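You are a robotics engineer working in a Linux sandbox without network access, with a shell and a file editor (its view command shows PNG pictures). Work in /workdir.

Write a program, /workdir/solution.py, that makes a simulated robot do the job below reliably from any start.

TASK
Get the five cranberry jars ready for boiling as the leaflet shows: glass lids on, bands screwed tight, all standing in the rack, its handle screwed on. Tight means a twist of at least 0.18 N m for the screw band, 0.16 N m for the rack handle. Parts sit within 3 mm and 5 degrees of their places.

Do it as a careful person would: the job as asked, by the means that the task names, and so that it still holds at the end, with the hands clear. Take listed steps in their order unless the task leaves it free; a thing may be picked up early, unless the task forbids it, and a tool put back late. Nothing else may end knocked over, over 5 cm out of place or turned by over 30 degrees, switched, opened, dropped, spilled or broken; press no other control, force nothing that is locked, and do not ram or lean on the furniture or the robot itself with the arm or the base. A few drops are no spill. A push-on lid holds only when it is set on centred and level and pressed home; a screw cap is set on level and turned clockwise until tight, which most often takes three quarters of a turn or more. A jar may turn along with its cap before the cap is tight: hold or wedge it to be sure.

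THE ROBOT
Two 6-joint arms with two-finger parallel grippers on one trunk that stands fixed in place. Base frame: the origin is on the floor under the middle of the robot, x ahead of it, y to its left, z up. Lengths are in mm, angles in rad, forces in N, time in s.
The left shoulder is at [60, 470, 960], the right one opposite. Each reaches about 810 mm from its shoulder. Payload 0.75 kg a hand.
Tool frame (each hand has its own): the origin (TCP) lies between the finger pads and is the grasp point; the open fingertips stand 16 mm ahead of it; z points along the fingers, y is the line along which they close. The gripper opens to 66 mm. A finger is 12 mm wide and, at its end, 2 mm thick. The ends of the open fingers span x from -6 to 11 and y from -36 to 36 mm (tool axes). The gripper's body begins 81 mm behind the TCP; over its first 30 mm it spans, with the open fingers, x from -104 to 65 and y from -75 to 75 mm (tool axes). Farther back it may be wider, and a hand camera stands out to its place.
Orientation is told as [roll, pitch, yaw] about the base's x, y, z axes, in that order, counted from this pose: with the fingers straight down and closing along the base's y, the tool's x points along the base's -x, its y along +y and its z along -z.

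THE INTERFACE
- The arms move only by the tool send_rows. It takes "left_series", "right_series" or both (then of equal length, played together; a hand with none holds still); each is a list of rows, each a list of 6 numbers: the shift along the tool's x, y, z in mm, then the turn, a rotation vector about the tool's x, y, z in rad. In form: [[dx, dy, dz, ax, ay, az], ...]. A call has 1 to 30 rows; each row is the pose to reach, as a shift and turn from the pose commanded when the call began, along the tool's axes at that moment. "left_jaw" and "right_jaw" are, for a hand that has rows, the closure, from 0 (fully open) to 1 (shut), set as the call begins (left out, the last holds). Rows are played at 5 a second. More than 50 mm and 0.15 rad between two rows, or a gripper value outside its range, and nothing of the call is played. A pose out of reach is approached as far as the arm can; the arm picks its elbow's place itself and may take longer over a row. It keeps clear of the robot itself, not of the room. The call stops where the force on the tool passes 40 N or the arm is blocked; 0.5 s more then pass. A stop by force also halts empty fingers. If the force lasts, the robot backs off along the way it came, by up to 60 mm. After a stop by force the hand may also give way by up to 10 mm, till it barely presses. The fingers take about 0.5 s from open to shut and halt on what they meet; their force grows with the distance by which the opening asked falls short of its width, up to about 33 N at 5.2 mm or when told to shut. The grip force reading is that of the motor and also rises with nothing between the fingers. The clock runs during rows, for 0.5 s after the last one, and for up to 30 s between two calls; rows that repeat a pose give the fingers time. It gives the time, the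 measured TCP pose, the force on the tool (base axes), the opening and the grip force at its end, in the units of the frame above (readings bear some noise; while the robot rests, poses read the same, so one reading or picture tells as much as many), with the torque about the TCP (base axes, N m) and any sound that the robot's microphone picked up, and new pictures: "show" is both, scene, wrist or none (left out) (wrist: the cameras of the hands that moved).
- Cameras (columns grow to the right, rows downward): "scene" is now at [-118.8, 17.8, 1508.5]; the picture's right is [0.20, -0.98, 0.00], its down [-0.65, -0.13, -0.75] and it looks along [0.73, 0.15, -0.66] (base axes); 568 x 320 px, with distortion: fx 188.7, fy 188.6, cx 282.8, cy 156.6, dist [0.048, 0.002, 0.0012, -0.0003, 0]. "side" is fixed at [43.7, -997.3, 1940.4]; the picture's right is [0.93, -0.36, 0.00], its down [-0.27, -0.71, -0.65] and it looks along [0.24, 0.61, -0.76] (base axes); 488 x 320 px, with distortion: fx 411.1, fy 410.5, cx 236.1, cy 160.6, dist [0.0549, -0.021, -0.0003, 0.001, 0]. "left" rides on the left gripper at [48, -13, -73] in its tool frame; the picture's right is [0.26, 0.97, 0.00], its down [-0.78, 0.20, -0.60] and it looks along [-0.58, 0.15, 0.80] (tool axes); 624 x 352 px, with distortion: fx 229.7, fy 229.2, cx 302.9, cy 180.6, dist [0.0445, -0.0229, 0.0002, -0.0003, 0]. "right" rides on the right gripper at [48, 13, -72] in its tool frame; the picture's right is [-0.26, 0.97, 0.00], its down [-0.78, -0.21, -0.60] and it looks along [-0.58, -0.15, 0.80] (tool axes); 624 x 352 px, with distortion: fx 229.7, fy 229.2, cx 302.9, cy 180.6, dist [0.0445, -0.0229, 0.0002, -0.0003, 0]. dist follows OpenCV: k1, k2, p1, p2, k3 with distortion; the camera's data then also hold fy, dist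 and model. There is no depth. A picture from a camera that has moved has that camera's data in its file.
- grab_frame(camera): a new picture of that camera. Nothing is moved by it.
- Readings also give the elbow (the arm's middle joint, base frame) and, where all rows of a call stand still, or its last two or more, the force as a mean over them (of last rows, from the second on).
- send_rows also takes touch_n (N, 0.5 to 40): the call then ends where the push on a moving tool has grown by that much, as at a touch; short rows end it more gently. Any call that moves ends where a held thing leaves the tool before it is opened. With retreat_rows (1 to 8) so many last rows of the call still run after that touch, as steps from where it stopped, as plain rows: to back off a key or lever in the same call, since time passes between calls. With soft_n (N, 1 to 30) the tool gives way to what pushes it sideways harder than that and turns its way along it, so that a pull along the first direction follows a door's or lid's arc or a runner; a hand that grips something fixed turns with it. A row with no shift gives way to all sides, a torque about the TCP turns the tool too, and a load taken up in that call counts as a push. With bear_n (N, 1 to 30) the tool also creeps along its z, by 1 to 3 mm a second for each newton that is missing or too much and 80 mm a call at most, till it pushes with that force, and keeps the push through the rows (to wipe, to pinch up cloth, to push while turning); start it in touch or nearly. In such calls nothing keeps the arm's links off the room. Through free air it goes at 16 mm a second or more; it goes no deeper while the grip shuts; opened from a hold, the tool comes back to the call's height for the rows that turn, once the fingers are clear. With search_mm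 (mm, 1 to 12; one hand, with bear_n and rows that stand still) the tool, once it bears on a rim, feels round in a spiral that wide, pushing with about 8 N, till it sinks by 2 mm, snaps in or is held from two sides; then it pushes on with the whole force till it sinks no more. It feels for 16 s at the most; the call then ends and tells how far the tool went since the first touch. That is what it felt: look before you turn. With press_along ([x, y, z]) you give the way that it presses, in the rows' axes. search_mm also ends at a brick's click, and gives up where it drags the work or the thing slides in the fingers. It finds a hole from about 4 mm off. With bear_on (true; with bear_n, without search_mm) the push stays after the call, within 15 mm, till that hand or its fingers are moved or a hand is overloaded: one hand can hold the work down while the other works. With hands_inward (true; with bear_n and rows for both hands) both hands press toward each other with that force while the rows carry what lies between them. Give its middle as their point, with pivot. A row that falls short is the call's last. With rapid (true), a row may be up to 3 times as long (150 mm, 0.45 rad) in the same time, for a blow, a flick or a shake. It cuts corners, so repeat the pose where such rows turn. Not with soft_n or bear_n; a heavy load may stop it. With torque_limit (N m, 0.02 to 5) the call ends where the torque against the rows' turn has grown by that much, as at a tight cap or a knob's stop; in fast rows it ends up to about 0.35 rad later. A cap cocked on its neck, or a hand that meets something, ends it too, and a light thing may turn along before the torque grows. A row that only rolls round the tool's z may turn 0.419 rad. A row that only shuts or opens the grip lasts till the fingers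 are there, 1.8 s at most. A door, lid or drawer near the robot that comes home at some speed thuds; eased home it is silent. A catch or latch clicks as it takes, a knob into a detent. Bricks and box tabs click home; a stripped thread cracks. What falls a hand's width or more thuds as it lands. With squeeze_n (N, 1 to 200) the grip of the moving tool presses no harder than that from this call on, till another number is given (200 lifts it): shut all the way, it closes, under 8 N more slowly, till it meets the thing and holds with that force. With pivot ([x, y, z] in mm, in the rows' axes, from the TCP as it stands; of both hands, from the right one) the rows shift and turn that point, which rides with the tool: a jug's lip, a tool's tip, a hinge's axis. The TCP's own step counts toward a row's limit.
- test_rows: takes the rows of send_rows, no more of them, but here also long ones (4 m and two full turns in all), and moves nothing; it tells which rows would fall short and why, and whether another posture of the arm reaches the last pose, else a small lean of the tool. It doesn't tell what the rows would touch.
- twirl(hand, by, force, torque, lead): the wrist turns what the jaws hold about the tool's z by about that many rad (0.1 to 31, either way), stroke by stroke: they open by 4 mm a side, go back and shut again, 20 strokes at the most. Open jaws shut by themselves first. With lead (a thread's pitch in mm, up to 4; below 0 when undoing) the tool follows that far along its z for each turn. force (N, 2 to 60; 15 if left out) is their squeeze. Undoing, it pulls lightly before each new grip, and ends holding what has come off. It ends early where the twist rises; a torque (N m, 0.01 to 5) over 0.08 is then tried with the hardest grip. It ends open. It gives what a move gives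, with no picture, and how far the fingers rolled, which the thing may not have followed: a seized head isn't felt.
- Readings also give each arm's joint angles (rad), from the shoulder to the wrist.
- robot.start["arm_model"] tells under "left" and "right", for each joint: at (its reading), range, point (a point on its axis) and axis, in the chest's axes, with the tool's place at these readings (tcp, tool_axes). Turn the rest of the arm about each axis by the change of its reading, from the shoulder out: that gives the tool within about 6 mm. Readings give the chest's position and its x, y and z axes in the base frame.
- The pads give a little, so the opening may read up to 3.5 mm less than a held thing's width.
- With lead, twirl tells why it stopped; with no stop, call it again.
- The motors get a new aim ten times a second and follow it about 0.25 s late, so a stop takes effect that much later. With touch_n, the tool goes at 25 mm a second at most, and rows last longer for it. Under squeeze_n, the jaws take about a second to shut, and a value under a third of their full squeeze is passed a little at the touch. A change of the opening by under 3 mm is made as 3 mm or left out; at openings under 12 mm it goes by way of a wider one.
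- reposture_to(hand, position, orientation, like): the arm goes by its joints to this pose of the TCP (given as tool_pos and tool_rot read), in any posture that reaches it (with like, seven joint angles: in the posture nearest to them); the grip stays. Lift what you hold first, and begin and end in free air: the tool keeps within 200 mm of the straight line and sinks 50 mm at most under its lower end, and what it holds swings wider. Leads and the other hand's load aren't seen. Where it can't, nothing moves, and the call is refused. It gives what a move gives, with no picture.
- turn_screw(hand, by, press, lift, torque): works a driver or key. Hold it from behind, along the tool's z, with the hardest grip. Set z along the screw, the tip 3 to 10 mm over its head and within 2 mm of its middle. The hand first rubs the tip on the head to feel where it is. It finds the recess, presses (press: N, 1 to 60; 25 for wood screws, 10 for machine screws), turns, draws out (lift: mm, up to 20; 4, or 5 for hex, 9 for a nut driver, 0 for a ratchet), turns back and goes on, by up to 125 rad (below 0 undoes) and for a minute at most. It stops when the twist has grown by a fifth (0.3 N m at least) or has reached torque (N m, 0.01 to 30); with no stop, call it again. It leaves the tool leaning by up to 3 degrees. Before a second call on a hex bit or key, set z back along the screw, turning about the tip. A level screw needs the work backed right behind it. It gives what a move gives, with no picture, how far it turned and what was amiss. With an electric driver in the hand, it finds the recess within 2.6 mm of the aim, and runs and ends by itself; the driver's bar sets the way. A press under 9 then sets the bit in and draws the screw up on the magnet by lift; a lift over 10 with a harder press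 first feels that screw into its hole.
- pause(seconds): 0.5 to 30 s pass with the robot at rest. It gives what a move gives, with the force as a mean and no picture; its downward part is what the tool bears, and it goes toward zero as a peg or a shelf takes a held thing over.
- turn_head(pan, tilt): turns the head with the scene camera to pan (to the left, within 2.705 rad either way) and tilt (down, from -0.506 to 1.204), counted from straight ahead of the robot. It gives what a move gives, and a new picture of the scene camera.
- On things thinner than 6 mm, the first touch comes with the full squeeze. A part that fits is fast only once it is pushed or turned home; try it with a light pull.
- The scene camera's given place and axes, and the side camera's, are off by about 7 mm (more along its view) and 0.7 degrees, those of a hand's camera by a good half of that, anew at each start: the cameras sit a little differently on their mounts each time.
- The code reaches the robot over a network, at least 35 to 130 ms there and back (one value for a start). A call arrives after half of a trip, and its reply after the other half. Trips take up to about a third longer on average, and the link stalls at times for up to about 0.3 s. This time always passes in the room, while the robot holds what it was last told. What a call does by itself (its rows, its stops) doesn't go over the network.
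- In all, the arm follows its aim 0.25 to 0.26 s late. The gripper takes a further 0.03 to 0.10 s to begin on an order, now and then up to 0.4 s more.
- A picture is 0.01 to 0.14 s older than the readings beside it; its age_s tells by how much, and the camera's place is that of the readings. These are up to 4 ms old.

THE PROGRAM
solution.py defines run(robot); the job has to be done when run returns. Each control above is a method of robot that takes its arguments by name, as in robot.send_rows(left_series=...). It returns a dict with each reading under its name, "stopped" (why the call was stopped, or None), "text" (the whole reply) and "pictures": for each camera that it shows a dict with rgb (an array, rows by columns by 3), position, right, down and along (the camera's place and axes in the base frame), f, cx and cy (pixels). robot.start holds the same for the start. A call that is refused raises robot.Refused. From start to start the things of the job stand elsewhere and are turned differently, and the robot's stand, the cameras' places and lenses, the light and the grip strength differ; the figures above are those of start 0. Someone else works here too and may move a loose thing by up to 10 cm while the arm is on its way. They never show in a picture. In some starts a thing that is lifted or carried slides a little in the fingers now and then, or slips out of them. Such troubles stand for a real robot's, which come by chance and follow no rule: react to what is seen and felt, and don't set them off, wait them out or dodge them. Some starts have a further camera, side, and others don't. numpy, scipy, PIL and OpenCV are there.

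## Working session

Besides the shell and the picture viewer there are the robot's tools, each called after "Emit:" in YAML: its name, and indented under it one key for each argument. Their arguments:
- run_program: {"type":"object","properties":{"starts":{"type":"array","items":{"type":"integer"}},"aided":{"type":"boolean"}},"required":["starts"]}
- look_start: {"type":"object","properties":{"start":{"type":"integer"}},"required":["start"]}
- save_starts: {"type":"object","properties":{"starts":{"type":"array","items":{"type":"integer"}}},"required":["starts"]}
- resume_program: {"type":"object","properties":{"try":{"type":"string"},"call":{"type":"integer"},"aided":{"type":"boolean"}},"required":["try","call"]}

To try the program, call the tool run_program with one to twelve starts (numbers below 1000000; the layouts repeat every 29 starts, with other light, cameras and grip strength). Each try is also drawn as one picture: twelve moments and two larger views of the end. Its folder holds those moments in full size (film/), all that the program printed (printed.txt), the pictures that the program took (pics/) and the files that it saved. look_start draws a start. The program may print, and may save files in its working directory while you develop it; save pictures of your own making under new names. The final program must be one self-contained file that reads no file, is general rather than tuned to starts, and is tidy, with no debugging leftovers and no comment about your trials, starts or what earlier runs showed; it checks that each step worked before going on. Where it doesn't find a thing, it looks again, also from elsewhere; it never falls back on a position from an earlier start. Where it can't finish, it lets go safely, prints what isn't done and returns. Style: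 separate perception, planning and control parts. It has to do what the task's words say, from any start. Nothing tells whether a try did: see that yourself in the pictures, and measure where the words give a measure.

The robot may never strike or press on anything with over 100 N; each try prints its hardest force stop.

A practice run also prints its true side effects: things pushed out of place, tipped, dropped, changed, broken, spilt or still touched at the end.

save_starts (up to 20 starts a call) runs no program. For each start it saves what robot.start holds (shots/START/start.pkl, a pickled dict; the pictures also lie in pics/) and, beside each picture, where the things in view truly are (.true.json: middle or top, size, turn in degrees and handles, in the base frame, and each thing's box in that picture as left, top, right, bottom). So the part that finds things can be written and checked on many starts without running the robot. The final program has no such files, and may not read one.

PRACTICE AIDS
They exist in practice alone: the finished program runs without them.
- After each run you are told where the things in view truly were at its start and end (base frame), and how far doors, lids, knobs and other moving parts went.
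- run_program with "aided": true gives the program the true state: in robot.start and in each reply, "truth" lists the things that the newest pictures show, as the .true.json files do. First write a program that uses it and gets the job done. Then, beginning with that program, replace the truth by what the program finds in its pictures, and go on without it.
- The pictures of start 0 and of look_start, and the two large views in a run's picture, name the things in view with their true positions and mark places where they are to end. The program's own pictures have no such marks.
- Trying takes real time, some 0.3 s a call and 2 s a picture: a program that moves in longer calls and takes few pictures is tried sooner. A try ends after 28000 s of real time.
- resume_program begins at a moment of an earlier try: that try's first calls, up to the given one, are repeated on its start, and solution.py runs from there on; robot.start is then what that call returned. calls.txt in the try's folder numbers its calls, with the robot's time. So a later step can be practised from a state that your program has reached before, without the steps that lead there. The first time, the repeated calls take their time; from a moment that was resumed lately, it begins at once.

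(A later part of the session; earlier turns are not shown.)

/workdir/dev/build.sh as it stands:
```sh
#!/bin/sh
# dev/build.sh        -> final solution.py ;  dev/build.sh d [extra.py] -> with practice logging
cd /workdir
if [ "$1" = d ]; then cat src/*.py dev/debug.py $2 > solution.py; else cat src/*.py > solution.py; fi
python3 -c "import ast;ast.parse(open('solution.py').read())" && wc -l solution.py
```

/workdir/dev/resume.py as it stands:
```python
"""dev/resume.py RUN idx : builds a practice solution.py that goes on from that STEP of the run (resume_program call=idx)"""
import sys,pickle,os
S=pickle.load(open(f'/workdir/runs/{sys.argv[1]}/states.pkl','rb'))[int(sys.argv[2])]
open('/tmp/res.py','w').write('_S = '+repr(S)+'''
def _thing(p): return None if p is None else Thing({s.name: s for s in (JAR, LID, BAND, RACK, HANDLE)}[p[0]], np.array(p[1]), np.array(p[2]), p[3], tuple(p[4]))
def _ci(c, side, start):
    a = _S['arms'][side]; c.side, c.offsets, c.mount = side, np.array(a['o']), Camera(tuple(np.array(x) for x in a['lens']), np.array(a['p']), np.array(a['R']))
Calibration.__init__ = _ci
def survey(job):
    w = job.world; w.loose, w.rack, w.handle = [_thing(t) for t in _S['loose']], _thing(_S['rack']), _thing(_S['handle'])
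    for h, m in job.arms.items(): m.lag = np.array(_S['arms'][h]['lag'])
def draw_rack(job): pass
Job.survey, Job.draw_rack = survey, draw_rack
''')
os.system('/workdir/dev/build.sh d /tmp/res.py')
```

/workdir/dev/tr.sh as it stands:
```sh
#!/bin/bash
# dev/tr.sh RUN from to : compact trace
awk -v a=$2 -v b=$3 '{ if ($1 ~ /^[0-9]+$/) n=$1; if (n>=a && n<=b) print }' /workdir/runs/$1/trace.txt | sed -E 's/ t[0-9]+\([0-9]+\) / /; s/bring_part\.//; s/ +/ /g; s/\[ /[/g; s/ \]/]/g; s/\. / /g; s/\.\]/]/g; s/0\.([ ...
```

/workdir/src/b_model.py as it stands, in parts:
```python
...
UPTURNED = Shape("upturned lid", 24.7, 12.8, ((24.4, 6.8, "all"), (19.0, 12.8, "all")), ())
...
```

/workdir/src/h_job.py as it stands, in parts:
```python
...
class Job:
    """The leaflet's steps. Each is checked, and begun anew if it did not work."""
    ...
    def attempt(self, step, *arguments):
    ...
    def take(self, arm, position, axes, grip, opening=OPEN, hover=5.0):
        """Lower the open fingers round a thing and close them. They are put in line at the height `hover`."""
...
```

```bash
cd /workdir
python3 dev/resume.py 036_start205 139 && cat >> /tmp/res.py <<'EOF'
def _work(job):
    job.attempt(job.survey)
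    job.attempt(job.bring_part, 2); job.attempt(job.bring_part, 3); job.attempt(job.bring_part, 3)
Job.work = _work
EOF
sh dev/build.sh d /tmp/res.py
```

```text
1973 solution.py
1977 solution.py
```

Emit:
resume_program:
  try: "036_start205"
  call: 139

```text
start 205: the program ran to its end; ended at 471 s after 65 calls; force stops 0; side effects: none; picture: runs/037_start205/film.png
truly, at the start (base frame, mm): preserving rack middle [495.0, 70.0, 756.0], turned -89.0 degrees; cranberry jar middle [623.0, 325.0, 785.0], turned -90.0 degrees; glass sealing lid middle [623.0, -139.0, 757.0], turned -90.0 degrees; cranberry jar middle [623.0, 239.0, 785.0], turned -90.0 degrees; glass sealing lid middle [551.0, -325.0, 757.0], turned -93.0 degrees; cranberry jar middle [535.0, 411.0, 785.0], turned -90.0 degrees; glass sealing lid middle [646.0, -297.0, 757.0], turned -47.0 degrees; cranberry jar middle [535.0, 325.0, 785.0], turned -90.0 degrees; glass sealing lid middle [535.0, -139.0, 757.0], turned -90.0 degrees; cranberry jar middle [535.0, 239.0, 785.0], turned -90.0 degrees; glass sealing lid middle [553.0, -251.0, 757.0], turned 42.0 degrees; screw band middle [433.0, 381.0, 761.0], turned -163.0 degrees; screw band middle [447.0, 239.0, 761.0], turned -90.0 degrees; screw band middle [447.0, -139.0, 761.0], turned -90.0 degrees; screw band middle [447.0, -225.0, 761.0], turned -90.0 degrees; screw band middle [447.0, -311.0, 761.0], turned -90.0 degrees
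truly, at the end (base frame, mm): preserving rack middle [304.0, 7.0, 756.0], turned -87.0 degrees; cranberry jar middle [376.0, 10.0, 783.0], turned 138.0 degrees; glass sealing lid middle [323.0, 74.0, 817.0], turned 171.0 degrees; cranberry jar middle [244.0, 47.0, 783.0], turned -111.0 degrees; glass sealing lid middle [245.0, 47.0, 817.0], turned -39.0 degrees; cranberry jar middle [324.0, 75.0, 783.0], turned -99.0 degrees; glass sealing lid middle [375.0, 10.0, 817.0], turned 10.0 degrees; cranberry jar middle [330.0, -60.0, 783.0], turned -113.0 degrees; glass sealing lid middle [250.0, -38.0, 817.0], turned -59.0 degrees; cranberry jar middle [249.0, -38.0, 783.0], turned -128.0 degrees; glass sealing lid middle [329.0, -61.0, 817.0], turned 71.0 degrees; screw band middle [433.0, 381.0, 761.0], turned -163.0 degrees; screw band middle [244.0, 47.0, 821.0], turned -125.0 degrees; screw band middle [249.0, -38.0, 821.0], turned -66.0 degrees; screw band middle [447.0, -225.0, 761.0], turned -90.0 degrees; screw band middle [447.0, -311.0, 761.0], turned -90.0 degrees
Once more, as a lid had to be turned over first
Not done: 3 bands to put on, 5 bands to screw tight, 1 handle to screw on
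```

```bash
cd /workdir && sh dev/build.sh d && wc -l solution.py && sh dev/tr.sh 037_start205 0 40 | cut -c1-220 | head -80
```

```text
1963 solution.py
1963 solution.py
STEP 0 survey
STEP 0 bring_part 2
1 r _work.next_part.views_around.take_arm.park [289.7 -441.3 1002.3] z(-.006 -.001) F [1 -0 -1] Tz -.04 w 66.0 
2 l _work.next_part.views_around.look [535.6 521.7 954.9] z(-.013 .002) F [-6 0 -2] Tz .08 w 66.0 PIC 
3 l _work.next_part.views_around.look [405.2 213.7 962] z(-.003 -.001) F [-4 4 -1] Tz -.05 w 66.0 PIC 
4 l _work.next_part.views_around.look [417.3 43.2 936.9] z(.000 .005) F [-5 8 -1] Tz .03 w 66.0 PIC 
5 l _work.next_part.views_around.look [379.3 -0.1 965.2] z(.084 -.127) F [6 -9 2] Tz -.07 w 66.0 PIC 
6 l _work.next_part.views_around.look [384.8 287.6 990.9] z(-.003 .004) F [4 -2 1] Tz .05 w 66.0 PIC 
7 l _work.next_part.views_around.look [236.4 340.5 959.2] z(-.007 .003) F [4 -2 1] Tz .07 w 66.0 PIC 
8 l _work.next_part.views_around.look [238.1 117.5 960.3] z(.002 -.001) F [-1 4 -1] Tz -.02 w 66.0 PIC 
9 l _work.next_part.views_around.take_arm.park [285.6 441.3 1001.8] z(-.007 .002) F [-1 -1 -2] Tz .09 w 66.0 
10 r _work.next_part.views_around.look [537.9 -406.5 957.4] z(-.001 -.004) F [-6 -2 -2] Tz -.05 w 66.0 PIC 
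11 r _work.next_part.views_around.look [406.3 -209.7 963.7] z(-.006 -.003) F [0 -0 -1] Tz .06 w 66.0 PIC 
12 r _work.turn_over.fetch.look [388 -205.8 794.2] z(-.543 -.171) F [-5 -3 1] Tz .07 w 66.0 PIC 
 measure upturned lid [361.7 -215.6 745] ax(.000 .000) m.56 
13 r _work.turn_over.fetch.pick_up.take.move [365 -215.9 773] z(-.548 -.167) F [6 4 -2] Tz -.03 w 66.0 
14 r _work.turn_over.fetch.pick_up.take.lower [358.8 -216.7 750.3] z(-.571 -.165) F [-1 -2 9] Tz .01 w 66.0 
 lower off [-2.9 -1.1 2.6]
15 r _work.turn_over.fetch.pick_up.take.lower [358.8 -216.7 750.2] z(-.571 -.167) F [-1 -2 11] Tz .01 w 66.0 
 lower off [-2.9 -1.2 2.5]
16 r _work.turn_over.fetch.pick_up.take.lower [358.8 -216.7 750.2] z(-.571 -.167) F [-4 -3 10] Tz -.07 w 66.0 
 lower off [-2.9 -1.1 2.5]
17 r _work.turn_over.fetch.pick_up.take.grip [360 -219.7 750.1] z(-.569 -.172) F [2 0 12] Tz .07 w 46.4 
18 r _work.turn_over [301 -225.3 856.8] z(-.019 -.008) F [3 3 -2] Tz -.03 w 46.3 
19 r _work.turn_over [313.3 -211 824.5] z(-.306 .819) F [-3 -0 1] Tz -.01 w 46.3 
20 r _work.turn_over [314.6 -209.8 790.5] z(-.327 .891) F [-2 -1 3] Tz .05 w 46.3 
21 r _work.turn_over.grip [315.9 -210.4 789.7] z(-.325 .891) F [-2 0 2] Tz .01 w 66.0 
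22 r _work.turn_over.look [305.6 -222.5 892.7] z(-.094 .241) F [0 1 -3] Tz -.03 w 66.0 
23 r _work.turn_over.look [302 -223.9 919.9] z(-.001 -.003) F [-3 -3 -1] Tz .07 w 66.0 PIC 
!! Once more, as a lid had to be turned over first
24 r _work.fetch.look [327.6 -248.5 809.4] z(-.043 .135) F [0 0 2] Tz -.01 w 66.0 PIC 
 measure lid [327.2 -244.2 745] ax(.000 .000) m.48 
25 r _work.fetch.look [323.4 -243.9 804.2] z(.078 -.030) F [-1 -3 1] Tz .03 w 66.0 
26 r _work.fetch.look [321.5 -240.5 802.3] z(.115 -.077) F [-2 -3 2] Tz 0.0 w 66.0 PIC 
 measure lid [327 -242.6 745] ax(.000 .000) m.75 
27 r _work.fetch.look [324.7 -247.1 802.6] z(-.015 .076) F [-3 -1 1] Tz -.01 w 66.0 
28 r _work.fetch.look [328.8 -248.7 801.7] z(-.060 .123) F [-2 -2 -0] Tz -.06 w 66.0 PIC 
 measure lid [326.9 -241.2 745] ax(.000 .000) m.37 
29 r _work.fetch.look [322.1 -244.3 802.4] z(.068 -.026) F [-3 -2 -0] Tz .04 w 66.0 
30 r _work.fetch.look [320.8 -237.3 801.7] z(.114 -.075) F [-2 -3 1] Tz .05 w 66.0 PIC 
 measure lid [327 -242.2 745] ax(.000 .000) m.75 
31 r _work.fetch.pick_up.take.move [325.3 -238.2 777.4] z(.119 -.073) F [1 1 2] Tz .03 w 66.0 
32 r _work.fetch.pick_up.take.lower [325.9 -243.5 754] z(.116 -.098) F [-1 -1 2] Tz -.05 w 66.0 
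 lower off [-1.1 -2.3 -0.4]
33 r _work.fetch.pick_up.take.lower [326 -241.6 753.2] z(.117 -.087) F [-1 0 1] Tz -.06 w 66.0 
 lower off [-0.9 -0.4 -1.3]
34 r _work.fetch.pick_up.take.grip [326.6 -241.1 753.1] z(.119 -.085) F [-1 1 4] Tz -.07 w 47.3 
35 r _work.insert.aim_at_well.look [366 -19 861.1] z(.075 .079) F [-4 -6 -2] Tz -.03 w 46.4 
36 r _work.insert.aim_at_well.look [377 48.1 867.7] z(.058 .130) F [-5 -10 -1] Tz -.04 w 46.4 PIC 
 held lid [4.1 0 23.3] ax(-.146 -.000) m.00 -> lid [2.1 0 24.5] ax(-.176 -.000) m.79 est [378.3 51 865.2]
 part 1 jar [326.8 75.7 749.3] ax(.000 .000) m.53 rel [1.4 0.3 -0.1] 
37 r _work.insert [323.8 70.7 832.9] z(.078 .154) F [-1 -4 1] Tz .06 w 46.4 
38 r _work.insert.lower [325.7 73.3 820] z(.084 .157) F [-1 -4 3] Tz .05 w 46.4 
 lower off [0.4 0.6 2.7]
39 r _work.let_go.grip [325.6 73 817.8] z(.083 .154) F [-2 -6 1] Tz .04 w 66.0 
40 r _work.let_go [322.2 65.7 869.9] z(.084 .159) F [1 0 -2] Tz .04 w 66.0 PIC 
 part 1 lid [327.3 75.6 809.5] ax(.007 .040) m.72 rel [2 0.1 -1.8] 
STEP 40 bring_part 3
```

```bash
cd /workdir && ls src dev && wc -l src/*.py
```

```text
dev:
build.sh
cands.pkl
cj.py
cl.py
cmds.pkl
cmds.py
ctl.py
debug.py
ds.py
e1.py
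e2.py
e3.py
e4.py
e5.py
e6.py
e7.py
e8.py
e_body.py
ed.py
ends.py
ev.py
fake.py
geo.py
hd.py
ins.py
kin.py
lib0.py
load.py
lp.py
mont.py
obs.py
obs2.py
plot.py
poses.pkl
poses2.pkl
resume.py
strokes.py
sv.py
t1.py
t10.py
t100.py
t101.py
t102.py
t103.py
t104.py
t105.py
t11.py
t12.py
t13.py
t14.py
t15.py
t16.py
t17.py
t18.py
t19.py
t2.py
t20.py
t21.py
t22.py
t23.py
t3.py
t30.pkl
t30.py
t31.py
t32.py
t33.pkl
t33.py
t34.py
t35.py
t36.py
t4.py
t40.pkl
t40.py
t41.py
t42.py
t43.py
t44.py
t45.py
t5.py
t50.py
t51.py
t52.py
t53.pkl
t53.py
t54.py
t55.py
t56.py
t57.py
t58.py
t6.py
t60.py
t61.pkl
t61.py
t62.pkl
t62.py
t63.pkl
t63.py
t64.py
t65.py
t66.pkl
t66.py
t67.py
t68.py
t69.pkl
t69.py
t7.py
t70.py
t71.py
t72.py
t73.py
t8.py
t80.py
t81.py
t82.py
t83.py
t9.py
t90.py
t91.py
t92.py
t93.py
t94.py
t95.py
t96.py
t97.py
t98.py
t99.py
takes.py
tr.sh

src:
a_head.py
b_model.py
c_see.py
d_find.py
e_world.py
f_plan.py
g_arm.py
h_job.py
   15 src/a_head.py
  155 src/b_model.py
  302 src/c_see.py
  240 src/d_find.py
  150 src/e_world.py
  261 src/f_plan.py
  245 src/g_arm.py
  521 src/h_job.py
 1889 total
```

```bash
cd /workdir && cp -r src /tmp/src_038 && tail -80 solution.py | head -100
```

```text
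        job.work()
    except Impasse as reason:
        print("Stopping, as", reason)
    job.leave()
    left = job.unfinished()
    print("Not done: " + ", ".join(left) if left else "Done: five closed jars stand in the rack, and its handle is on.")


# ---------------------------------------------------------------- practice logging only
import pickle as _pk, sys as _sys, time as _tm, traceback as _tb
np.set_printoptions(suppress=True, precision=1, linewidth=250)
_LOG, _F, _T0 = [], [None], _tm.time()
def _note(*a): print(*a, file=_F[0], flush=True)
def _fmt(t):
    if not isinstance(t, Thing): return str(t)
    return '%s %s ax(%.3f %.3f) m%.2f' % (t.shape.name, t.foot.round(1), t.axis[0], t.axis[1], t.match) + (' yaw%.1f' % np.degrees(t.yaw) if t.shape is RACK else '')
def _stack():
    f, n = _sys._getframe(2), []
    while f is not None and f.f_code.co_name != 'run':
        if f.f_code.co_name not in ('send', 'follow', 'attempt', 'work', '<lambda>', 'nudge', 'view_after', 'wrapped', '<listcomp>', 'logged'): n.append(f.f_code.co_name)
        f = f.f_back
    return '.'.join(n[::-1])
class _Spy:
    def __init__(s, r): s.r, s.start, s.Refused = r, r.start, r.Refused; _LOG.append(('start', {}, r.start))
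    def send_rows(s, **kw):
        tag = _stack()
        try: rep = s.r.send_rows(**kw)
        except s.Refused as e: _note('REFUSED', tag, e); raise
        _LOG.append((tag, kw, rep)); return rep
def _wrap(owner, name, show):
    fn = getattr(owner, name) if owner is not None else globals()[name]
    def wrapped(*a, **k):
        r = fn(*a, **k); show(r, *a, **k); return r
    setattr(owner, name, wrapped) if owner is not None else globals().__setitem__(name, wrapped)
_send = Arm.send
def logged(s, commands, opening=None, **o):
    n = len(_LOG)
    try: return _send(s, commands, opening, **o)
    finally:
        if len(_LOG) > n:
            p, R = s.pose; st = s.state; h = s.side
            _note('%d %s t%.0f(%.0f) %s n%d' % (len(_LOG) - 1, h[0], st['clock'], _tm.time() - _T0, _LOG[-1][0], len(commands)), 'tip', p + R @ FINGERTIP, 'z(%.3f %.3f) q6 %.2f' % (R[0, 2], R[1, 2], s.readings[5]),
                  'F', np.array(st[h + '_wrist_force']).round(), 'Tz', st[h + '_wrist_torque'][2], 'w', s.width, 'PIC' if o.get('show') else '', 'STOP ' + st['stopped'] if st['stopped'] else '')
Arm.send = logged
def _truth(t, view=None):
    tr = _LOG[-1][2].get('truth')
    if not tr or t is None or t.shape is HANDLE: return ''
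    c = [x for x in tr if x['name'].endswith(t.shape.name)]
    if not c: return ''
    x = min(c, key=lambda x: gap(x['centre'], t.foot)); return '| true %s tilt %s' % (x['centre'], x['tilt'])
_wrap(World, 'survey', lambda r, w, v: _note('  SURVEY', [(s, (c.offsets * 1000).round()) for s, c in {x.calibration.side: x.calibration for x in v}.items()], *['\n    ' + _fmt(t) for t in w.loose + [w.rack, w.handle]]))
_wrap(World, 'measure', lambda r, w, v, t: _note('    measure', _fmt(r), _truth(r)))
_wrap(World, 'follow_rack', lambda r, w, *a: _note('    rack', r, _fmt(w.rack), _truth(w.rack)))
_wrap(World, 'measure_part', lambda r, w, v, well, stage, *a: _note('    part', well, _fmt(r), 'rel', None if r is None else r.foot - w.rack.part(well, stage).foot, _truth(r)))
_wrap(World, 'seek_handle', lambda r, *a: _note('    handle', _fmt(r)))
_wrap(None, 'measure_held', lambda r, v, h: _note('    held', _fmt(h), '->', _fmt(r), _truth(r.from_frame(*v[-1].tool)), 'est', r.from_frame(*v[-1].tool).at(r.shape.height / 2)))
_wrap(None, 'calibrate_mount', lambda r, c, v: _note('    mount', c.side, c.mount.position, round(r, 2)))
_wrap(Arm, 'lower', lambda r, s, l, t, *a, **k: _note('    lower off', s.point(l) - t))
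_wrap(Arm, 'stroke', lambda r, *a: _note('    stroke', r))
_wrap(Arm, 'wrench', lambda r, *a: _note('    wrench', r))
_STATES, _attempt = {}, Job.attempt
def _plain(t): return None if t is None else (t.shape.name, t.foot.tolist(), t.axis.tolist(), float(t.yaw), t.stages)
def attempt(job, step, *a):
    w = job.world; _note('STEP', len(_LOG) - 1, step.__name__, *[getattr(x, 'side', x) for x in a])
    _STATES[len(_LOG) - 1] = dict(loose=[_plain(t) for t in w.loose], rack=_plain(w.rack), handle=_plain(w.handle), arms={h: dict(lens=[x.tolist() for x in m.calibration.mount.lens],
        p=m.calibration.mount.position.tolist(), R=m.calibration.mount.axes.tolist(), o=m.calibration.offsets.tolist(), lag=m.lag.tolist()) for h, m in job.arms.items()})
    return _attempt(job, step, *a)
Job.attempt = attempt
_run, _print = run, print
def print(*a, **k):
    _print(*a, **k)
    if 'file' not in k: _print('!!', *a, file=_F[0], flush=True)
def run(robot):
    _F[0] = open(type(robot).__dict__.get('trace', 'trace.txt'), 'w')
    try: _run(_Spy(robot))
    except Exception: _note(_tb.format_exc()); raise
    finally:
        if 'trace' not in type(robot).__dict__: _pk.dump(_LOG, open('log.pkl', 'wb')); _pk.dump(_STATES, open('states.pkl', 'wb'))
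_wrap(None, 'cloth_hangs_from', lambda r, v, p: _note('    hangs', r, p))
_wrap(None, 'socket_meets_cloth', lambda r, *a: _note('    meets cloth', r))
```

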